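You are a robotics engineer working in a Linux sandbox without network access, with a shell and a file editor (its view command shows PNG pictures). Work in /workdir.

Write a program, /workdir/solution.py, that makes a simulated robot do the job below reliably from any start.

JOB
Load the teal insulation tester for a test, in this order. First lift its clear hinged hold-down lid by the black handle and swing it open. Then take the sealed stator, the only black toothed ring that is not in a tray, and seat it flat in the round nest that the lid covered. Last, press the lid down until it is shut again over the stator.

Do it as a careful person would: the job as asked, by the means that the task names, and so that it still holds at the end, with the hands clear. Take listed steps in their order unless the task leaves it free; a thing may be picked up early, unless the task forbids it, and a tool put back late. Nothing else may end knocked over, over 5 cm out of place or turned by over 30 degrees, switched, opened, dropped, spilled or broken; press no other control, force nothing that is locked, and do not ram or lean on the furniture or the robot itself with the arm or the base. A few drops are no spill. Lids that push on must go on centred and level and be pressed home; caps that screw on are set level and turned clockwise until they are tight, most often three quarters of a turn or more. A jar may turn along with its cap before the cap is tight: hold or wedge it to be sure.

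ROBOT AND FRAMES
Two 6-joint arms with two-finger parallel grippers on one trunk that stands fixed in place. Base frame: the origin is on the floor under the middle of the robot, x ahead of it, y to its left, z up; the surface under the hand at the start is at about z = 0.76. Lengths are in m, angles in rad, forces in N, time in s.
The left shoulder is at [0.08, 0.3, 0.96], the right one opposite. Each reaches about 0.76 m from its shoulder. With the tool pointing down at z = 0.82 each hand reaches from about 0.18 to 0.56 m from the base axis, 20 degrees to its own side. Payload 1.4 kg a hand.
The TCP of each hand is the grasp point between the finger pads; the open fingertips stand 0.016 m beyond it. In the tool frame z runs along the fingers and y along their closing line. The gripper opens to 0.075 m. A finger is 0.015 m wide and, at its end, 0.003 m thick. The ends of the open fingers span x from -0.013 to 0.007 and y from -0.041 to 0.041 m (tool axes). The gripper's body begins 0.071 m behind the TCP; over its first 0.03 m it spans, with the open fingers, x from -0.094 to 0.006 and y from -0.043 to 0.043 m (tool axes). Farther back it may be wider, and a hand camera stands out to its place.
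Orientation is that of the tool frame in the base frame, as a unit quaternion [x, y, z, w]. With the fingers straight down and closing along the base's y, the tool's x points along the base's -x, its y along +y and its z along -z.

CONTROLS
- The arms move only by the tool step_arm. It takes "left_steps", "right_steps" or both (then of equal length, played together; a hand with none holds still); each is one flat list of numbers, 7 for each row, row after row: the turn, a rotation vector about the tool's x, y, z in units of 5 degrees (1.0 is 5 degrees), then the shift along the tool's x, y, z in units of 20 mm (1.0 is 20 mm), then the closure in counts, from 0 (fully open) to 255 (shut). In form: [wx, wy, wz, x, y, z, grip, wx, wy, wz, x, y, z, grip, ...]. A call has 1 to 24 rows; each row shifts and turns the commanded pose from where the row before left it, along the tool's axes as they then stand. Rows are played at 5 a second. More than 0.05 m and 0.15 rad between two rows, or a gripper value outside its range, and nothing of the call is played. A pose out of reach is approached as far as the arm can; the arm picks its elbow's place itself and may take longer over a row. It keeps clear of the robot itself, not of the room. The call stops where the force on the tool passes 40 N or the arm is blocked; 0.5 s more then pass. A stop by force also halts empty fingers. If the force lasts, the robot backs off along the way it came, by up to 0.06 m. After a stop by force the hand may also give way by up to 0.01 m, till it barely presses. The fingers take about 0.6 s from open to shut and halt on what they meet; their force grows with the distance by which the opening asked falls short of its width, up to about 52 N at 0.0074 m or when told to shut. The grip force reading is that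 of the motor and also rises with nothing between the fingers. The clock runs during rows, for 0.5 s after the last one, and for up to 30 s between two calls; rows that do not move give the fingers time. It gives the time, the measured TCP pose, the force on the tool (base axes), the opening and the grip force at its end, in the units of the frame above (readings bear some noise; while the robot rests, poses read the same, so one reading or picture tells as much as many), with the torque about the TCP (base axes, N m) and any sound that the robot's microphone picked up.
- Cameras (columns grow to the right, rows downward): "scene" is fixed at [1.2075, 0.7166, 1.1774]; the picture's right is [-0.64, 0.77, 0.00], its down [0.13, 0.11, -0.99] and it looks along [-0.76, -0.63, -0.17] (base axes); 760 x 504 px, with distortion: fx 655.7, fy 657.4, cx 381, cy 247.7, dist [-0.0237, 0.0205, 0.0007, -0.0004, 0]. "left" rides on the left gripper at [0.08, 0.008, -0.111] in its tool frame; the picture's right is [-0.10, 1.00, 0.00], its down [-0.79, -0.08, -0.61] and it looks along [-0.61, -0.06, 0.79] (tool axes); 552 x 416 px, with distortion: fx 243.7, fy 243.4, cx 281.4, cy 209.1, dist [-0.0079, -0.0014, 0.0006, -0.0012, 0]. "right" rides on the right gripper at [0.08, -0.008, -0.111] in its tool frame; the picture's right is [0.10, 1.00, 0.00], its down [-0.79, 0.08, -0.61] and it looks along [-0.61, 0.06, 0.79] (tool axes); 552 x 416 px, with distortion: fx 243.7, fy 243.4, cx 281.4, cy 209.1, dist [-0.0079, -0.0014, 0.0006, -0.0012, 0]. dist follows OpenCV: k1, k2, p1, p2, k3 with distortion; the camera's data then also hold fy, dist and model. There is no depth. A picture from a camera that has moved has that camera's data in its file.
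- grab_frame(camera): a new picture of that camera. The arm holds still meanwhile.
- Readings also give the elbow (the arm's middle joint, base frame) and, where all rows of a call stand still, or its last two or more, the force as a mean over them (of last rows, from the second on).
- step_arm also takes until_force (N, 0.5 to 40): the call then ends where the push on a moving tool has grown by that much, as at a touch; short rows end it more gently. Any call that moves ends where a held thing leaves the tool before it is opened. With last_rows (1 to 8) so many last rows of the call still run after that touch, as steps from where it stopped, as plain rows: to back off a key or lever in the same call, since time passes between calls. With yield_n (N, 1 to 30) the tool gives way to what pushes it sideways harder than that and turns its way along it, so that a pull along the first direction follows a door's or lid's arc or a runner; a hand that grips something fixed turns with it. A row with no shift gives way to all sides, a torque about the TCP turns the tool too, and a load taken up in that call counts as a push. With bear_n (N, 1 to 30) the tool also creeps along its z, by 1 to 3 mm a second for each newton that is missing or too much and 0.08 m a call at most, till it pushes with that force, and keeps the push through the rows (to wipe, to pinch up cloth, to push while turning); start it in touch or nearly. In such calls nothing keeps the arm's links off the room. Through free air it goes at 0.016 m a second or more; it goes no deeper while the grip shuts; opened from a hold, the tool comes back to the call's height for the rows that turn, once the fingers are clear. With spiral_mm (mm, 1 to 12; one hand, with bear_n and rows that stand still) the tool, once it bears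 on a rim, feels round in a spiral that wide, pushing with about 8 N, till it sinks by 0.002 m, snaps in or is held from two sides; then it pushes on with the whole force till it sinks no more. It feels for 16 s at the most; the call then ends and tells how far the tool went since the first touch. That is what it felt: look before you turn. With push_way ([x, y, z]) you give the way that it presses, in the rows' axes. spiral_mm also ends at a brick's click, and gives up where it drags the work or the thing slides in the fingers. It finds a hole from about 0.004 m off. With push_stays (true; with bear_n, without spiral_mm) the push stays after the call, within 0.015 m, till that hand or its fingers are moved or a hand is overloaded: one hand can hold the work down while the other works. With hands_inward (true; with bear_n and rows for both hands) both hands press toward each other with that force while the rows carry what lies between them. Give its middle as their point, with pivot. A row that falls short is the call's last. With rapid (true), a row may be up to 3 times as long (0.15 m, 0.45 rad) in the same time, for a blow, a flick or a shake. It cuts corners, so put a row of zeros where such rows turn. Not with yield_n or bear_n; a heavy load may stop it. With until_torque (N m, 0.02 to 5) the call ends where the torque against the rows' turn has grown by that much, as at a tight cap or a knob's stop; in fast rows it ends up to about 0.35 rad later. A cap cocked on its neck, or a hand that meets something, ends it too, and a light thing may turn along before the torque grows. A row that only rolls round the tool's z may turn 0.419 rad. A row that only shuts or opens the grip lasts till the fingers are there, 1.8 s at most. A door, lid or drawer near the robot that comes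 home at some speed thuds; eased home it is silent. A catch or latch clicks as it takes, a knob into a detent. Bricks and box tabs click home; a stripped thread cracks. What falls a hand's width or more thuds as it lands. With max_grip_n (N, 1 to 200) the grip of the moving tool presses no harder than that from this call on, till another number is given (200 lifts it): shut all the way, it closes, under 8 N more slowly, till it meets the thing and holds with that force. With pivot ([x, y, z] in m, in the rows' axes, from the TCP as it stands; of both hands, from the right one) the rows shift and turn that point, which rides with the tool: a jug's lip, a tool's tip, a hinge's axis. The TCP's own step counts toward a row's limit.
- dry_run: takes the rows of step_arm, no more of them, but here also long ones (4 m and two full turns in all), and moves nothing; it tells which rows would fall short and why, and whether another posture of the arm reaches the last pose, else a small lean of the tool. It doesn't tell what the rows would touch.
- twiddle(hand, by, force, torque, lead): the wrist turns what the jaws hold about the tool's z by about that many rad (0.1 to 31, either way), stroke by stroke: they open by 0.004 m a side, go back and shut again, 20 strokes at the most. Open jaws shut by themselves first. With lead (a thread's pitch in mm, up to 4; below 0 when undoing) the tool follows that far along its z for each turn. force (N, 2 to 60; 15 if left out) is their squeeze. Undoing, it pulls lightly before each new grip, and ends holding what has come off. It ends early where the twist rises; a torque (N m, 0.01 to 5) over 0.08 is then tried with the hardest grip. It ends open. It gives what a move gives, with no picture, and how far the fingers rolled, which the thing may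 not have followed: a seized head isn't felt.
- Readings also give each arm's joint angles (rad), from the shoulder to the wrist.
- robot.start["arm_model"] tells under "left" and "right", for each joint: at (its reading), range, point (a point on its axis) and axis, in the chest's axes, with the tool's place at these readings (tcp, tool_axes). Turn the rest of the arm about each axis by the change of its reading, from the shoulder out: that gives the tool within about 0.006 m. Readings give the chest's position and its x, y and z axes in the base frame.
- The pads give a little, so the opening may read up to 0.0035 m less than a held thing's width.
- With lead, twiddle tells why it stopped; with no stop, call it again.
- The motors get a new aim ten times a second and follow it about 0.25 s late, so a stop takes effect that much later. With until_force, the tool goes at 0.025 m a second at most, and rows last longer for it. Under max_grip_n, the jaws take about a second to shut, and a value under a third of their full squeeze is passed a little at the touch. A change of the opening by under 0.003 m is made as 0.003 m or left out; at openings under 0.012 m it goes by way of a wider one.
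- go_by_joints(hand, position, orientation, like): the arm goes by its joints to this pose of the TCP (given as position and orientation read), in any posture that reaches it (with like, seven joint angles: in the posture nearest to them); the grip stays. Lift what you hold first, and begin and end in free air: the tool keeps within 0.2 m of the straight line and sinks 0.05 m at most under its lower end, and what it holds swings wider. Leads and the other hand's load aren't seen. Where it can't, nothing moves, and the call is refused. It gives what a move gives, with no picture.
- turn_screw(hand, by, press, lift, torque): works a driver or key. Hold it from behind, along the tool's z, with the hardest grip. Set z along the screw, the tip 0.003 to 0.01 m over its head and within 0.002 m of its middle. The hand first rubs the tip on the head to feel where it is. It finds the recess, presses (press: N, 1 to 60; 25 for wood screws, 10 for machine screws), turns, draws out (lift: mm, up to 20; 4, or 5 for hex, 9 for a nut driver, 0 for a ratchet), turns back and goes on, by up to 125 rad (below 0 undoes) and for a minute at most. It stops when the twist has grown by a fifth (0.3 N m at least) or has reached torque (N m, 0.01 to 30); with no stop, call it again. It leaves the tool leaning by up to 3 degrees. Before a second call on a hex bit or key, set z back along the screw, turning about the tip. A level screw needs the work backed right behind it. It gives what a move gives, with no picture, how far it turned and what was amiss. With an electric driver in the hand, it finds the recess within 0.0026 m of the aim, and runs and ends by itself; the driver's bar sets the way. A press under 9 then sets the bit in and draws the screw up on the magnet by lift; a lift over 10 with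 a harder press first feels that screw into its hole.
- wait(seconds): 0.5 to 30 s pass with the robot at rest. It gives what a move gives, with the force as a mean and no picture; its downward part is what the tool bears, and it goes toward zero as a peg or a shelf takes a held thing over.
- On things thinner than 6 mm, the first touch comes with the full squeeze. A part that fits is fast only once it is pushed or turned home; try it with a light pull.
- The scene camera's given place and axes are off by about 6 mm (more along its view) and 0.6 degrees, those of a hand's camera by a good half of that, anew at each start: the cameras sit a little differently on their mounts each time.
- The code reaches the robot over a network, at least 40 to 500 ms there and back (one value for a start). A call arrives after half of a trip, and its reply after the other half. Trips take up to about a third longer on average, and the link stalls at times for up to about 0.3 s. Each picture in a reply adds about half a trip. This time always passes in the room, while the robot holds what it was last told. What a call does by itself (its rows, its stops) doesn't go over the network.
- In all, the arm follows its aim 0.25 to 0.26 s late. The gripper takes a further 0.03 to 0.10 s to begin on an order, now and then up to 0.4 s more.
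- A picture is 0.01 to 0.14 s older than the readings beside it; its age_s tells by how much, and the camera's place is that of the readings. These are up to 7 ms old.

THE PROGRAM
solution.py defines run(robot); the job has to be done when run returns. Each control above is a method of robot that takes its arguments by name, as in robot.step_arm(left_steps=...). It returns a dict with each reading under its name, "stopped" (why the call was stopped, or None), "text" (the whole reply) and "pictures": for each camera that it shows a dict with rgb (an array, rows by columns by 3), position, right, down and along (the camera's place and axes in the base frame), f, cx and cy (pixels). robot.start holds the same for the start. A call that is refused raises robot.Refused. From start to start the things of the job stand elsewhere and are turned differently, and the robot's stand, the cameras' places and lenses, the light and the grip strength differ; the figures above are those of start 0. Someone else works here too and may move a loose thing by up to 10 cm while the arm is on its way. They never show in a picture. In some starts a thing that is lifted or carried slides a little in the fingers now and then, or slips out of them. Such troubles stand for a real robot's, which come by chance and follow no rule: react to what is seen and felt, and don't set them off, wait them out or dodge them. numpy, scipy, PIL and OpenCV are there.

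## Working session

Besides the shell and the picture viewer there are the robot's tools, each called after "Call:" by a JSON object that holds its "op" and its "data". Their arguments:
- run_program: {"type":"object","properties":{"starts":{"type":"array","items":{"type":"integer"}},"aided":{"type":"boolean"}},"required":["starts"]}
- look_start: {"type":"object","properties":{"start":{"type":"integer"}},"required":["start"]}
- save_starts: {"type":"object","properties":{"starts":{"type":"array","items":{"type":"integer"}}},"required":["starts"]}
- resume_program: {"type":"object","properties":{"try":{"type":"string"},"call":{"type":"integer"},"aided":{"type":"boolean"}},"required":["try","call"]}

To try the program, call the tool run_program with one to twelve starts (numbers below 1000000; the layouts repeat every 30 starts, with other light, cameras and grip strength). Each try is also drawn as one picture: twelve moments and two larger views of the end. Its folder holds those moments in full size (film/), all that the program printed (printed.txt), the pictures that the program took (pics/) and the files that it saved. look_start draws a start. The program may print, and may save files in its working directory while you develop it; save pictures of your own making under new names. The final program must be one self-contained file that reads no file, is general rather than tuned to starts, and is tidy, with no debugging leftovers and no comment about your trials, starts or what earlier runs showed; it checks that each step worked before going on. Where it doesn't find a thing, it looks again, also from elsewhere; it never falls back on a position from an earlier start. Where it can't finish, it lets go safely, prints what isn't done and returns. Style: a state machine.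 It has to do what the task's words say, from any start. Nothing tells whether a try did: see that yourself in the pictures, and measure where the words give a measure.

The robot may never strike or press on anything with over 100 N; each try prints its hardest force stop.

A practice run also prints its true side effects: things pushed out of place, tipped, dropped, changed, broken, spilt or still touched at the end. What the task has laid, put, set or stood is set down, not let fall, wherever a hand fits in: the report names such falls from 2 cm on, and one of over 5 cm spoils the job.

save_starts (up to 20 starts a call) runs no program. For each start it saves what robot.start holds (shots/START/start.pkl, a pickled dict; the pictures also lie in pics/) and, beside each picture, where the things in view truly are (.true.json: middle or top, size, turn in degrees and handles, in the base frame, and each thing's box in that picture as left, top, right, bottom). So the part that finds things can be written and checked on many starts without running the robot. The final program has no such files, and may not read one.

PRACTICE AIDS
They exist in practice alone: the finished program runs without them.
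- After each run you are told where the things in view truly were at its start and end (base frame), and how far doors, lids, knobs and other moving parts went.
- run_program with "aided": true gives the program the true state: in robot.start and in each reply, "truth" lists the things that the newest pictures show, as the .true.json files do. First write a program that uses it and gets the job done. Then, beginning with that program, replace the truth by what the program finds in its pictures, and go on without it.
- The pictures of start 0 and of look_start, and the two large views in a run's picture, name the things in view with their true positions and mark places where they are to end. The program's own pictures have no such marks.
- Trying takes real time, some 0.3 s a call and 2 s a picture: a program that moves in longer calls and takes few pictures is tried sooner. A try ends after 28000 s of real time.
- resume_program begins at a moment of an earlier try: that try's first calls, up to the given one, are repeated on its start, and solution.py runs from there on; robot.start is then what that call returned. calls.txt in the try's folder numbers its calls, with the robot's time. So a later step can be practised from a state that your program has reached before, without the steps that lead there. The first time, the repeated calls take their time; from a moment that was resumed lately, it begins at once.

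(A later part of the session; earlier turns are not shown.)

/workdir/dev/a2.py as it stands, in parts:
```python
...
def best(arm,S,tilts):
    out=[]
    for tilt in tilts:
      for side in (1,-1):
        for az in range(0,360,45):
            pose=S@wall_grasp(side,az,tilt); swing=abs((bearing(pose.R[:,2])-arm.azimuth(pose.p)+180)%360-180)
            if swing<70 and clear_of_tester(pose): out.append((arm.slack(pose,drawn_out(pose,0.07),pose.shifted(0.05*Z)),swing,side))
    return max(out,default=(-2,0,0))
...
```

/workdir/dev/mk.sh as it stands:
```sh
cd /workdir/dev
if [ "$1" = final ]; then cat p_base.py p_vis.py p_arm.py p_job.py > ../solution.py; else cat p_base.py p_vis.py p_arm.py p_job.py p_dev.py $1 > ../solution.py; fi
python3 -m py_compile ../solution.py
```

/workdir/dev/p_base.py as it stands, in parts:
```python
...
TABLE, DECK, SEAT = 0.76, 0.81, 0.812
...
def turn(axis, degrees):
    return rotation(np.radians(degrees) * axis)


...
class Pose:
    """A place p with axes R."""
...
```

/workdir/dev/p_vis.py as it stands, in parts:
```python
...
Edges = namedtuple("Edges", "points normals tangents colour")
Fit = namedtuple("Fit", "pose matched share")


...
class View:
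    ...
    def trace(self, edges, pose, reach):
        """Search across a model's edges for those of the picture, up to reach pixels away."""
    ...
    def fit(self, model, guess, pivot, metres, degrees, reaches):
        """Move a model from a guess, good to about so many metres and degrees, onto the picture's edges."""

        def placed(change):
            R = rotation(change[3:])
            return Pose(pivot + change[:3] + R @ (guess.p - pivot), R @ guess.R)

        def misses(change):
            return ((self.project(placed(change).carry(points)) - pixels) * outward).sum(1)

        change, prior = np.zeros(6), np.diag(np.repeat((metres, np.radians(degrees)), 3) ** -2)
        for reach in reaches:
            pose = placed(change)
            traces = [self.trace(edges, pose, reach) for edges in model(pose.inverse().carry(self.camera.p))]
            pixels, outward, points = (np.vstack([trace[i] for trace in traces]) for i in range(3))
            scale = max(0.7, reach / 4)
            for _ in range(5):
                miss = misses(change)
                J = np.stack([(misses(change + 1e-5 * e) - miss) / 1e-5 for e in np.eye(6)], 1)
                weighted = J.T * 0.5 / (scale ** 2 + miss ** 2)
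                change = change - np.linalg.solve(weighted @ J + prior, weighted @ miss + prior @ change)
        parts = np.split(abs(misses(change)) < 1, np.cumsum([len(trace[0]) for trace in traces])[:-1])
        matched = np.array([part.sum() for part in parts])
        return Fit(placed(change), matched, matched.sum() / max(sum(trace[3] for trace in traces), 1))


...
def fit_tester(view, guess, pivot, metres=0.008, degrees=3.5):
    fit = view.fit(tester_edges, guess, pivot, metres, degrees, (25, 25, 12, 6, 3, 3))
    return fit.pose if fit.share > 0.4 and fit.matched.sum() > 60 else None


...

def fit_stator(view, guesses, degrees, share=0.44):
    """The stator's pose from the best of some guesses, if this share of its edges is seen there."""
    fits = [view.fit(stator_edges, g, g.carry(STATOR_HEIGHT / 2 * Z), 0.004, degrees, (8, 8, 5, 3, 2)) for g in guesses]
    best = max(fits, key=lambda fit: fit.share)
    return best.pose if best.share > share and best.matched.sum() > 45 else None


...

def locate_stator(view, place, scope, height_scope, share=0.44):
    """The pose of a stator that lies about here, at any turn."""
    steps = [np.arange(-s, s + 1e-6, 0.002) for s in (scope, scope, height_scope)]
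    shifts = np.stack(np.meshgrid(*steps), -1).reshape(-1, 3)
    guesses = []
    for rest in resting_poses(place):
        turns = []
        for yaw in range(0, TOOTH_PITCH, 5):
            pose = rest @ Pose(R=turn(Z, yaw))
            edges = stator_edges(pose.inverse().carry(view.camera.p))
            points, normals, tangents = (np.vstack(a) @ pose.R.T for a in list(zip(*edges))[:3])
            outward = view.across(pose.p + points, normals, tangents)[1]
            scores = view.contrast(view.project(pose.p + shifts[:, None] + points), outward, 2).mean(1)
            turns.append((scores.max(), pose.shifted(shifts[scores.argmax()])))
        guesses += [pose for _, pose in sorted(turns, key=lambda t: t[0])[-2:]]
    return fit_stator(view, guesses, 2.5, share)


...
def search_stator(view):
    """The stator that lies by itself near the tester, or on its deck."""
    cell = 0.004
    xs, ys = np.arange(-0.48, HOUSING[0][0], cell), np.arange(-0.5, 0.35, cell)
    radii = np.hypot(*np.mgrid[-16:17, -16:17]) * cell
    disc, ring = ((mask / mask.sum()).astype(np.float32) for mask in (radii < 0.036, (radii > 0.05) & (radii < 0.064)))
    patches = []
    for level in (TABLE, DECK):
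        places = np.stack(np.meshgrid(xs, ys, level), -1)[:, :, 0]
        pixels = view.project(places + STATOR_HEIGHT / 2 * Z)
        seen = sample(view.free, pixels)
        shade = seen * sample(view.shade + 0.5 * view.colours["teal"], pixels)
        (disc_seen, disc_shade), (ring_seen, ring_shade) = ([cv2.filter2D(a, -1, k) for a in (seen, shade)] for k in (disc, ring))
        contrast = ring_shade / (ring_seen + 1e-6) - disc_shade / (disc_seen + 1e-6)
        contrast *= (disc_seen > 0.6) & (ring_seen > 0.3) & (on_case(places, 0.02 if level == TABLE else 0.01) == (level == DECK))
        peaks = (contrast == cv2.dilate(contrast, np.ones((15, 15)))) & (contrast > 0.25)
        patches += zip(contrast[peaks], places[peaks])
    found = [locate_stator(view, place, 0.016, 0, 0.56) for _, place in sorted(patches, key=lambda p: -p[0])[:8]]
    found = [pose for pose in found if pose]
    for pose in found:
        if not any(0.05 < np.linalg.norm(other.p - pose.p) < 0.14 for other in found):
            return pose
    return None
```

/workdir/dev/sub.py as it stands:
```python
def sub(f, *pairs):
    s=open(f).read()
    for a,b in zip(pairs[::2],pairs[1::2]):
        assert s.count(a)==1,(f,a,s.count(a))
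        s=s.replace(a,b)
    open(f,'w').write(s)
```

```bash
cd /workdir/dev; cat p_job.py
```

```text
# ---------------------------------------------------------------- poses of the hand

def first_comfortable(arm, poses):
    """The first of some poses that the arm reaches with ease, else the easiest."""
    for pose in sorted(poses, key=lambda pose: -min(arm.slack(pose), 0.2)):
        if arm.reaches(pose):
            return pose
    raise Hitch(f"the {arm.name} arm can't get where it should")


def gaze_pose(arm, place):
    """From here the camera sees a place, clear of the fingers."""
    poses = []
    for tilt, swing in ((20, 0), (20, -25), (10, 0), (10, -45), (30, 0), (40, 0)):
        azimuth = arm.azimuth(place) + arm.side * swing
        poses.append(Pose(place + turn(Z, azimuth) @ (-0.004 * tilt, 0, 0.2), leaning(azimuth, tilt)))
    return first_comfortable(arm, poses)


def inspection_pose(arm, y, z):
    """From here the camera sees the nest, and the lid at any angle between the open fingers."""
    azimuth = bearing((0.22, 0.01 * arm.side - y))
    return first_comfortable(arm, [Pose((x, y, z), leaning(azimuth, tilt)) for x in (-0.15, -0.125) for tilt in (52, 44)])


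def handle_pose(angle, tilt):
    """The pads on both sides of the handle's bar, the hand turned a little towards the shoulder."""
    return Pose(lid_point(angle, *HANDLE, -0.012), leaning(0, tilt) @ turn(Z, -90) @ turn(Y, 15))


def handle_way(arm, angles):
    """Poses that hold the handle at these angles, for as long as the fingers clear the lid's edge."""
    way = []
    for angle in angles:
        poses = (handle_pose(angle, tilt) for tilt in np.arange(max(58 - angle, 24), 105 - angle, 2))
        pose = next((p for p in poses if arm.slack(p, Pose(p.p + (0.016, 0, 0.024), turn(Y, -5) @ p.R)) > 0.12), None)
        if pose is None:
            break
        way.append(pose)
    return way


def push_pose(angle):
    """The back of the shut fingers against the lid's front rim, beside the copper pad."""
    axes = leaning(-12, 70)
    return Pose(lid_point(angle, *LID_RIM, 0.028) - axes @ (-0.029, 0, -0.006), axes)


def draw_pose(angle, tilt):
    """The shut fingers laid over the top edge of the raised lid."""
    axes = leaning(-15, tilt)
    return Pose(lid_point(angle, *LID_EDGE) - axes @ (0.005, 0, 0.001), axes)


def wall_grasp(side, azimuth):
    """The tool in a stator's frame, with one finger in the bore and the other on a pole shoe."""
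    return Pose(turn(Z, azimuth) @ (-0.006, side * 0.026, 0.024), leaning(azimuth, GRASP_TILT))


def drawn_out(pose, distance):
    """Moved back along the middle of the fingers' wedge."""
    return pose.shifted(-distance * pose.R @ turn(Y, 18) @ Z)


def clear_of_tester(pose):
    """Whether the half open fingers and the camera keep off the tester's case."""
    tips = np.array([(0, y, z) for z, y in ((0.016, 0.027), (-0.01, 0.032), (-0.04, 0.045), (-0.07, 0.055))])
    points = pose.carry(np.vstack([tips, tips * (1, -1, 1), [(0.1, y, -0.11) for y in (-0.03, 0.03)]]))
    return not (on_case(points, 0.008) & (points[:, 2] < DECK + 0.005)).any()


def grasp_options(arm, stator):
    """The wall grasps within an arm's reach, the best first."""
    options = []
    for side, azimuth in ((s, a) for s in (1, -1) for a in range(0, 360, TOOTH_PITCH)):
        grasp = wall_grasp(side, azimuth)
        pose = stator @ grasp
        swing = abs((bearing(pose.R[:, 2]) - arm.azimuth(pose.p) + 180) % 360 - 180)
        if swing < 70 and clear_of_tester(pose):
            slack = arm.slack(pose, drawn_out(pose, 0.07), pose.shifted(0.05 * Z))
            if slack > 0.05:
                options.append((min(slack, 0.4) - swing / 500 + 0.05 * side * arm.side, grasp))
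    return [grasp for _, grasp in sorted(options, key=lambda option: -option[0])]


# ---------------------------------------------------------------- the job

class State(Enum):
    FIND_TESTER = auto()
    CHECK_OPEN = auto()
    LIFT_LID = auto()
    PUSH_LID = auto()
    FIND_STATOR = auto()
    GRASP_STATOR = auto()
    SEAT_STATOR = auto()
    CHECK_SEAT = auto()
    CHECK_SHUT = auto()
    DRAW_LID = auto()
    PRESS_LID = auto()
    DONE = auto()


# Where to go on after a hitch in a state, and how often that state may be entered.
AFTER_HITCH = {
    State.FIND_TESTER: (State.FIND_TESTER, 4),
    State.CHECK_OPEN: (State.FIND_TESTER, 14),
    State.LIFT_LID: (State.CHECK_OPEN, 4),
    State.PUSH_LID: (State.CHECK_OPEN, 4),
    State.FIND_STATOR: (State.CHECK_SEAT, 9),
    State.GRASP_STATOR: (State.FIND_STATOR, 8),
    State.SEAT_STATOR: (State.CHECK_SEAT, 6),
    State.CHECK_SEAT: (State.FIND_TESTER, 10),
    State.CHECK_SHUT: (State.FIND_TESTER, 12),
    State.DRAW_LID: (State.CHECK_SHUT, 4),
    State.PRESS_LID: (State.CHECK_SHUT, 4),
}


class Job:
    """The state machine. Each state has a method of its name that returns the next state."""

    def __init__(self, robot):
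        self.station = Station(robot)
        self.left, self.right = Arm(self.station, "left"), Arm(self.station, "right")
        self.arm = self.right
        self.lid = self.stator = None
        self.tried = []
        self.lifted = self.opened = self.seated = self.pressed = False

    def run(self):
        state, visits = State.FIND_TESTER, Counter()
        while state is not State.DONE:
            fallback, limit = AFTER_HITCH[state]
            visits[state] += 1
            if visits[state] > limit:
                break
            try:
                state = getattr(self, state.name.lower())()
            except (Hitch, self.station.robot.Refused) as hitch:
                print(f"{state.name}: {hitch}")
                self.attempt(self.put_back)
                self.attempt(self.withdraw)
                state = fallback
        self.attempt(self.park)
        steps = {"open the lid": self.opened, "seat the stator": self.seated, "shut the lid": state is State.DONE}
        undone = [step for step, done in steps.items() if not done]
        print("Not done: " + ", ".join(undone) if undone else "Done: the stator is seated and the lid is shut.")

    def attempt(self, action):
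        try:
            action()
        except (Hitch, self.station.robot.Refused) as hitch:
            print(f"While getting clear: {hitch}")

    # -- moves that several states use

    def park(self):
        """Take the working arm out of the other's way, near to where it began."""
        arm = self.arm
        place = arm.home.p + ((-0.05, -0.16, 0.09) if arm is self.right else (-0.03, 0.02, 0.09))
        arm.move(self.station.frame.inverse() @ Pose(place, leaning(bearing(place - arm.chain.shoulder), 18)))

    def use(self, arm):
        if arm is not self.arm:
            self.park()
            self.arm = arm
        return arm

    def withdraw(self):
        """Let go of whatever the fingers are on, and back away."""
        arm = self.arm
        arm.held = None
        arm.relax()
        if arm.closure > 200:
            arm.set_opening(arm.opening + 0.011)
        if arm.pose.p[2] < 0.94 or arm.pose.p[0] > -0.11:
            self.attempt(lambda: arm.move(drawn_out(arm.pose, 0.06), step=0.015))
            arm.move(arm.pose.shifted(max(0.92 - arm.pose.p[2], 0) * Z))
        if np.linalg.norm(arm.lead) > 0.015:
            arm.aim = arm.reading

    def inspections(self, arm):
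        """Views of the tester from in front of it, one place after another."""
        for y, z in ((0.035, 0.965), (0.075, 0.99), (-0.005, 0.945)):
            arm.move(inspection_pose(arm, y * arm.side, z))
            arm.set_opening(FULL_OPENING)
            view = arm.look()
            if arm.sight(view):
                yield view

    def read_lid(self):
        for view in self.inspections(self.use(self.left)):
            self.lid = lid_angle(view)
            if self.lid is not None:
                return
        raise Hitch("the lid isn't seen")

    def take_handle(self, pose):
        arm = self.left
        arm.set_opening(0.032)
        arm.move(pose.advanced(-0.09))
        arm.move(pose.advanced(-0.05))
        view = arm.look()
        if not arm.sight(view):
            raise Hitch("the tester isn't where it was seen")
        seen = lid_angle(view)
        if seen is not None and abs(seen - self.lid) > 6:
            raise Hitch("the handle isn't where it was seen")
        arm.settle(pose.advanced(-0.03), 0.004)
        arm.move(pose, keep=1, step=0.012)
        arm.settle(pose, 0.0025, 3)
        arm.grip(3)
        if not 0.006 < arm.opening < 0.015:
            raise Hitch("the handle isn't between the fingers")

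    def leave_handle(self, lead):
        """Let go and back away. An upward lead keeps the sagging hand from drawing the lid down."""
        arm = self.left
        arm.move(arm.pose.shifted(lead * Z), step=0.015)
        arm.set_opening(0.018)
        arm.move(arm.pose.advanced(-0.07), keep=1, step=0.015)

    def follow_stator(self, scope):
        """Measure the lying stator again."""
        found = locate_stator(self.arm.look(), self.stator.p, scope, 0.004, 0.37)
        if not found:
            raise Hitch("the stator isn't where it was seen")
        teeth = round((bearing(self.stator.R[:, 0]) - bearing(found.R[:, 0])) / TOOTH_PITCH)
        self.stator = found @ Pose(R=turn(Z, teeth * TOOTH_PITCH))

    def see_held(self):
        """Measure how the stator sits in the fingers. The view is returned with the stator masked."""
        arm = self.arm
        view = arm.look()
        found = fit_stator(view, [arm.pose @ Pose(R=turn(Y, slip)) @ arm.held for slip in (0, -7, 7, -14)], 6)
        if not found or arm.opening < MIN_WALL:
            raise Hitch("the stator doesn't sit in the fingers")
        arm.held = arm.pose.inverse() @ found
        if abs(180 - arm.held.tilt - GRASP_TILT) > MAX_SLIP:
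            raise Hitch("the stator has turned in the fingers")
        view.hide(found.carry(np.vstack([circle(z * Z, STEEL_RADIUS, 16)[0] for z in (0, STATOR_HEIGHT)])))
        return view

    def carrying(self, place, azimuth):
        """The tool's pose that has the held stator at a place, as level as the hand may hold it."""
        axes = leaning(azimuth, np.clip(180 - self.arm.held.tilt, *CARRY_TILTS))
        return Pose(place - axes @ self.arm.held.p, axes)

    def held_place(self):
        return self.arm.pose.carry(self.arm.held.p)

    def lower(self, place, azimuth):
        """Let the held stator down in small steps, until it arrives or something bears it."""
        arm, (x, y, z) = self.arm, place
        for _ in range(25):
            height = self.held_place()[2]
            if height < z + 0.003 or arm.lead[2] < -0.01:
                break
            arm.move(self.carrying((x, y, max(height - 0.006, z)), azimuth), keep=1, step=0.006)

    def let_go(self):
        arm = self.arm
        arm.held = None
        arm.set_opening(0.04)
        arm.move(drawn_out(arm.pose, 0.05), step=0.01)

    def put_back(self):
        """Set a stator that is still in the hand down on the table."""
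        arm = self.arm
        if arm.held is None or arm.opening < MIN_WALL:
            return
        place, azimuth = self.held_place(), bearing(arm.pose.R[:, 2])
        if on_case(place, 0.05):
            arm.move(self.carrying((place[0], place[1], OVER_PIN), azimuth), keep=1, step=0.01)
            place, azimuth = (LANE, place[1], OVER_PIN), arm.side * LANE_AZIMUTH
            arm.move(self.carrying(place, azimuth), keep=1, step=0.015)
        self.lower((place[0], place[1], TABLE - 0.006), azimuth)
        self.let_go()

    def plan_grasp(self):
        """The tool's pose in the stator's frame, if possible one that hasn't been tried.

        The right arm takes over where the left can't reach.
        """

        def tries(grasp):
            return sum(np.linalg.norm(self.stator.carry(grasp.p) - place) < 0.01 for place in self.tried)

        for arm in (self.left, self.right):
            for grasp in sorted(grasp_options(arm, self.stator), key=tries):
                if arm is not self.arm:
                    next(self.inspections(self.use(arm)), None)
                pose = self.stator @ grasp
                if arm.reaches(drawn_out(pose, 0.07).shifted(0.06 * Z), drawn_out(pose, 0.07), pose.shifted(-0.015 * X)):
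                    self.tried.append(pose.p)
                    return grasp
        raise Hitch("the stator is out of reach")

    # -- the states

    def find_tester(self):
        arm = self.use(self.left)
        arm.set_opening(FULL_OPENING)
        if arm.pose.p[2] < 0.92:
            self.park()
        for place, azimuth in (((0.36, 0.13, 0.99), -22), ((0.35, 0.02, 0.99), -35), ((0.37, 0.24, 0.99), 0)):
            arm.move(self.station.frame.inverse() @ Pose(place, leaning(azimuth, 42)))
            tester = search_tester(arm.look())
            if tester:
                tool, tester = tester.inverse() @ arm.pose, self.station.frame @ tester
                yaw = bearing(tester.R[:, 0])
                self.station.frame = Pose(tester.carry(SEAT * Z) * (1, 1, 0), turn(Z, yaw if abs(yaw) > WRIST_ERROR else 0))
                arm.correct(tool)
                return State.CHECK_SHUT if self.seated else State.CHECK_OPEN
        raise Hitch("the tester isn't seen")

    def check_open(self):
        self.read_lid()
        if self.lid < 89:
            return State.PUSH_LID if self.lid > (30 if self.lifted else 60) else State.LIFT_LID
        self.opened = True
        return State.FIND_STATOR

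    def lift_lid(self):
        arm = self.left
        way = handle_way(arm, np.arange(max(self.lid, 0), 85, 5))
        if len(way) < 2:
            raise Hitch("the handle is out of reach")
        self.take_handle(way[0])
        for pose in way[1:] + way[-1:]:
            if arm.chain.slack(arm.command(pose, 0.9)) < 0.01:
                break
            arm.move(pose, keep=0.9, step=0.008)
        self.lifted = True
        self.leave_handle(0.01)
        return State.CHECK_OPEN

    def push_lid(self):
        """Swing the lid on to its stop, where the handle lies behind it and out of reach."""
        arm = self.left
        arm.set_opening(0)
        start = push_pose(self.lid)
        arm.move(start.shifted(-0.055 * X))
        arm.settle(start.shifted(-0.04 * X), 0.006, 2)
        for angle in np.linspace(self.lid, LID_STOP + 3, int((LID_STOP - self.lid) / 8) + 3):
            arm.move(push_pose(angle), keep=0.8, step=0.008)
        arm.move(push_pose(LID_STOP).shifted(-0.1 * X), step=0.02)
        return State.CHECK_OPEN

    def find_stator(self):
        arm = self.use(self.left)
        arm.set_opening(FULL_OPENING)
        for place in ((-0.2, -0.13, TABLE), (-0.2, 0.03, TABLE), (-0.17, -0.28, TABLE), (-0.28, -0.12, TABLE), (-0.04, -0.04, DECK)):
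            arm.move(gaze_pose(arm, np.array(place)))
            view = arm.look()
            arm.sight(view)
            self.stator = search_stator(view)
            if self.stator:
                return State.GRASP_STATOR
        raise Hitch("the stator isn't seen")

    def grasp_stator(self):
        grasp, arm = self.plan_grasp(), self.arm
        arm.set_opening(0.045)
        arm.move(drawn_out(self.stator @ grasp, 0.07).shifted(0.06 * Z))
        arm.move(drawn_out(self.stator @ grasp, 0.06))
        self.follow_stator(0.02)
        arm.move(drawn_out(self.stator @ grasp, 0.042), keep=1, step=0.012)
        arm.move(drawn_out(self.stator @ grasp, 0.03), keep=1, step=0.012)
        self.follow_stator(0.006)
        arm.settle(drawn_out(self.stator @ grasp, 0.023), (0.0015, 0.0015, 0.004))
        for distance in (0.017, 0.011, 0.005):
            arm.move(drawn_out(self.stator @ grasp, distance), keep=1, step=0.008)
        arm.settle(self.stator @ grasp, (0.002, 0.002, 0.0015), 4)
        self.follow_stator(0.006)
        miss = arm.pose.p - (self.stator @ grasp).p
        if np.hypot(*miss[:2]) > 0.005 or miss[2] > 0.0035:
            raise Hitch("the finger isn't in the bore")
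        arm.held, start = arm.pose.inverse() @ self.stator, arm.pose
        arm.grip(200)
        for lift in (0.012, 0.02, 0.028):
            arm.move(start.shifted(lift * Z), keep=1, step=0.01)
        arm.settle(start.shifted(0.028 * Z), 0.012, 2)
        self.see_held()
        return State.SEAT_STATOR

    def seat_stator(self):
        arm = self.arm
        azimuth, (x, y, z) = arm.side * NEST_AZIMUTH, self.held_place()
        if z < DECK:
            if x > LANE:
                arm.move(self.carrying((LANE, y, OVER_TABLE), bearing(arm.pose.R[:, 2])), keep=1, step=0.02)
            arm.move(self.carrying((LANE, 0, OVER_TABLE), arm.side * LANE_AZIMUTH), keep=0.7, step=0.02)
            self.see_held()
            arm.move(self.carrying((LANE + 0.005, 0, OVER_PIN), arm.side * LANE_AZIMUTH), keep=1, step=0.015)
        else:
            arm.move(self.carrying((x, y, OVER_PIN), bearing(arm.pose.R[:, 2])), keep=1, step=0.015)
        arm.move(self.carrying((-0.055, 0, OVER_PIN), azimuth), keep=1, step=0.015)
        arm.sight(self.see_held())
        arm.settle(self.carrying((-0.055, 0, OVER_PIN - 0.003), azimuth), 0.006, 2)
        for z in (OVER_PIN - 0.005, OVER_PIN - 0.011):
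            arm.move(self.carrying((0, 0, z), azimuth), keep=1, step=0.012)
            if not arm.sight(self.see_held()):
                raise Hitch("the nest isn't seen")
        arm.settle(self.carrying((0, 0, self.held_place()[2]), azimuth), (0.0015, 0.0015, 0.01))
        self.lower((0, 0, SEAT + 0.007), azimuth)
        arm.sight(self.see_held())
        x, y, z = self.held_place()
        if np.hypot(x, y) > 0.006 or z > SEAT + 0.017:
            raise Hitch("the stator hasn't gone onto the pin")
        self.let_go()
        return State.CHECK_SEAT

    def check_seat(self):
        seen = False
        for view in self.inspections(self.arm):
            seen, found = True, locate_stator(view, SEAT * Z, 0.004, 0.002)
            if found and np.hypot(*found.p[:2]) < 0.008 and found.p[2] < SEAT + 0.003 and found.tilt < 6:
                self.seated = True
                return State.CHECK_SHUT
        if not seen:
            raise Hitch("the nest isn't seen")
        return State.FIND_STATOR

    def check_shut(self):
        self.read_lid()
        if self.pressed and self.lid < 1.6:
            return State.DONE
        return State.PRESS_LID if self.lid < 56 else State.DRAW_LID

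    def draw_lid(self):
        """Draw the lid forward by its top edge until the handle can be reached."""
        arm = self.left
        arm.set_opening(0)
        tilt = next((t for t in range(50, 80, 2) if arm.slack(draw_pose(LID_STOP, t).shifted(0.03 * Z)) > 0.12), 80)
        start = draw_pose(self.lid, tilt)
        arm.move(start.shifted((-0.09, 0, 0.04)))
        arm.move(start.shifted(0.022 * Z), step=0.02)
        free_lead = arm.lead
        arm.settle(start.shifted(0.012 * Z), 0.004, 2)
        for angle in np.linspace(self.lid, 50, int((self.lid - 50) / 7) + 2):
            pose = draw_pose(angle, tilt)
            arm.move(pose.shifted(0.02 * pose.R[:, 0] + free_lead), step=0.008)
        arm.move(arm.pose.shifted(0.025 * Z), step=0.015)
        arm.move(arm.pose.advanced(-0.05), step=0.02)
        return State.CHECK_SHUT

    def press_lid(self):
        """Guide the handle down between slack fingers, which can't drag the tester, and press it home."""
        arm = self.left
        angles = np.linspace(0, max(self.lid, 0), int(abs(self.lid) / 5) + 2)
        way = handle_way(arm, angles)[::-1]
        if len(way) < len(angles):
            return State.DRAW_LID
        self.take_handle(way[0])
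        arm.set_opening(0.013)
        for pose in way[1:]:
            arm.move(pose, keep=0.9, step=0.006)
        for _ in range(4):
            arm.move(way[-1].shifted(-0.011 * Z), keep=0.9, step=0.004)
        self.pressed = True
        self.leave_handle(0)
        return State.CHECK_SHUT


def run(robot):
    Job(robot).run()
```

```bash
cd /workdir/dev; ls -lt | head; cat e5.py; echo ----; cat s1.py; echo ----; cat sm.sh hs.sh; ls ../runs | tail -3
```

```text
total 684804
-rw-r--r-- 1 agent agent      1141 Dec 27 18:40 s2.py
-rw-r--r-- 1 agent agent     19939 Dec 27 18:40 p_job.py
-rw-r--r-- 1 agent agent      5195 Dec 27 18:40 p_arm.py
-rw-r--r-- 1 agent agent      1843 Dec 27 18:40 e4.py
-rw-r--r-- 1 agent agent       886 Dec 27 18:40 s1.py
-rw-r--r-- 1 agent agent       367 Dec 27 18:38 hs.sh
-rw-r--r-- 1 agent agent      1881 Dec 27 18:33 t_mix.py
-rw-r--r-- 1 agent agent     19156 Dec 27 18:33 p_vis.py
-rw-r--r-- 1 agent agent      1816 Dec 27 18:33 e3.py

STD = {'stopped','clock','pictures','truth','arm_model','text','chest position','chest axes'}
def extra(r): return {k: v for k, v in r.items() if k not in STD and not k.startswith(('left_', 'right_'))}
def run(robot):
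    r = robot.start
    print(r['clock'], r['stopped'], r['left_position'], extra(r))
    for rows in ([0,0,0,0,0,-2,100], [0,0,0,0,0,-2,100, 0,0,0,0,0,30,100, 0,0,0,0,0,-30,100], [0,0,0,5,0,-2,100, 0,0,0,0,0,-12,100]):
        r = robot.dry_run(left_steps=rows)
        print({k: v for k, v in r.items() if k not in ('pictures', 'truth')})
----
import glob,re,numpy as np
def vec(s): return np.array([float(x) for x in s.split()])
rows=[]
for f in sorted(glob.glob('/workdir/runs/01[6-9]_*/log.txt')+glob.glob('/workdir/runs/02*/log.txt')):
    t=open(f).read()
    if '== DRAW_LID' not in t: continue
    blk=t.split('== DRAW_LID')[1]; d,rest=blk.split('== ',1)
    L=[(m[0],vec(m[1]),vec(m[2]),vec(m[3])) for m in re.findall(r'(k[01])[.\d]* pos \[(.*?)\] err \[(.*?)\] \[.*?\] lead \[(.*?)\]',d)]
    lid=re.search(r'LID ([-\d.]+)',rest).group(1); mv=re.findall(r'NESTMOVED \[(.*?)\]',t)
    k=max([i for i,l in enumerate(L[:5]) if l[0]=='k1'],default=1)
    rows.append((L[k][3][2],f"{f[14:-8]:13s} e0 {L[0][2][[0,2]]} e1 {L[1][2][[0,2]]} lead {L[k][3][[0,2]]} e_first {L[k+1][2][[0,2]]} e_last {L[-3][2][[0,2]]} lid {lid} n {t.count('== DRAW_LID')} {mv[-1] if mv else ''}"))
for _,r in sorted(rows): print(re.sub(r' +',' ',r))
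----
# summary of a run: sh sm.sh 013
for d in /workdir/runs/$1_*; do echo "#### $d"; grep -E "^==|^[A-Z_]+: |^While|!!|Done|Not done|Traceback|Error" $d/log.txt | sed 's/^== //' | cut -c1-230 | awk '{ if ($0 ~ /^[A-Z_]+$/) printf "%s ", $0; else printf "\n  %s\n", $0 }'; grep "look#" $d/log.txt | tail -1; done
# hitches of a run with the stator's true place before each: sh hs.sh 019
for d in /workdir/runs/$1_*; do echo "### $(basename $d) $(grep -h 'MODE' $d/log.txt | cut -c4-) clicks $(grep -c click $d/log.txt)"; awk '/look#/{l=$0; sub(/^ +look#[0-9]+ [a-z_:0-9]* +/,"",l)} /^[A-Z_]+: |^While|Traceback|Not done/{print "   " substr($0,1,90) "  <" l ">"}' $d/log.txt; done
019_start141
019_start144
019_start151
```

```bash
cd /workdir/dev; cp p_base.py p_vis.py p_arm.py p_job.py bak/ 2>/dev/null; cat > e6.py <<'EOF'
from sub import sub
sub('p_vis.py',
'''        parts = np.split(abs(misses(change)) < 1, np.cumsum([len(trace[0]) for trace in traces])[:-1])
        matched = np.array([part.sum() for part in parts])
        return Fit(placed(change), matched, matched.sum() / max(sum(trace[3] for trace in traces), 1))
''',
'''        matched = np.sum(abs(misses(change)) < 1)
        return Fit(placed(change), matched, matched / max(sum(trace[3] for trace in traces), 1))
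''',
'fit.share > 0.4 and fit.matched.sum() > 60', 'fit.share > 0.4 and fit.matched > 60',
'def fit_stator(view, guesses, degrees, share=0.44):', 'def fit_stator(view, guesses, degrees, share):',
'best.share > share and best.matched.sum() > 45', 'best.share > share and best.matched > 40',
'def locate_stator(view, place, scope, height_scope, share=0.44):', 'def locate_stator(view, place, scope, height_scope, share):',
'locate_stator(view, place, 0.016, 0, 0.56)', 'locate_stator(view, place, 0.016, 0, SHARE_FOUND)',
'''Fit = namedtuple("Fit", "pose matched share")
''', '''# A fitted pose, how many edge points the picture matches, and their share of those in view.
Fit = namedtuple("Fit", "pose matched share")
# The shares that prove a stator: in a search, in the nest, and close by where the fingers shade it.
SHARE_FOUND, SHARE_SEATED, SHARE_CLOSE = 0.55, 0.44, 0.37
''')
sub('p_job.py',
'scope, 0.004, 0.37)', 'scope, 0.004, SHARE_CLOSE)',
'''        found = fit_stator(view, [arm.pose @ Pose(R=turn(Y, slip)) @ arm.held for slip in (0, -7, 7, -14)], 6)
''', '''        guesses = [arm.pose @ Pose(R=turn(Y, slip)) @ arm.held for slip in (0, -7, 7, -14)]
        found = fit_stator(view, guesses, 6, SHARE_CLOSE)
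''',
'locate_stator(view, SEAT * Z, 0.004, 0.002)', 'locate_stator(view, SEAT * Z, 0.004, 0.002, SHARE_SEATED)')
EOF
python3 e6.py; sh mk.sh; awk 'length>120{print FILENAME": "FNR": "length}' p_base.py p_vis.py p_arm.py p_job.py; python3 -m pyflakes ../solution.py 2>&1 | head
```

```text
p_vis.py: 55: 125
p_vis.py: 144: 123
p_vis.py: 179: 121
p_vis.py: 212: 128
p_vis.py: 263: 129
p_vis.py: 281: 130
p_vis.py: 337: 130
p_vis.py: 339: 130
p_arm.py: 32: 124
p_job.py: 25: 122
p_job.py: 297: 121
p_job.py: 315: 124
p_job.py: 356: 133
python3.13: No module named pyflakes
```

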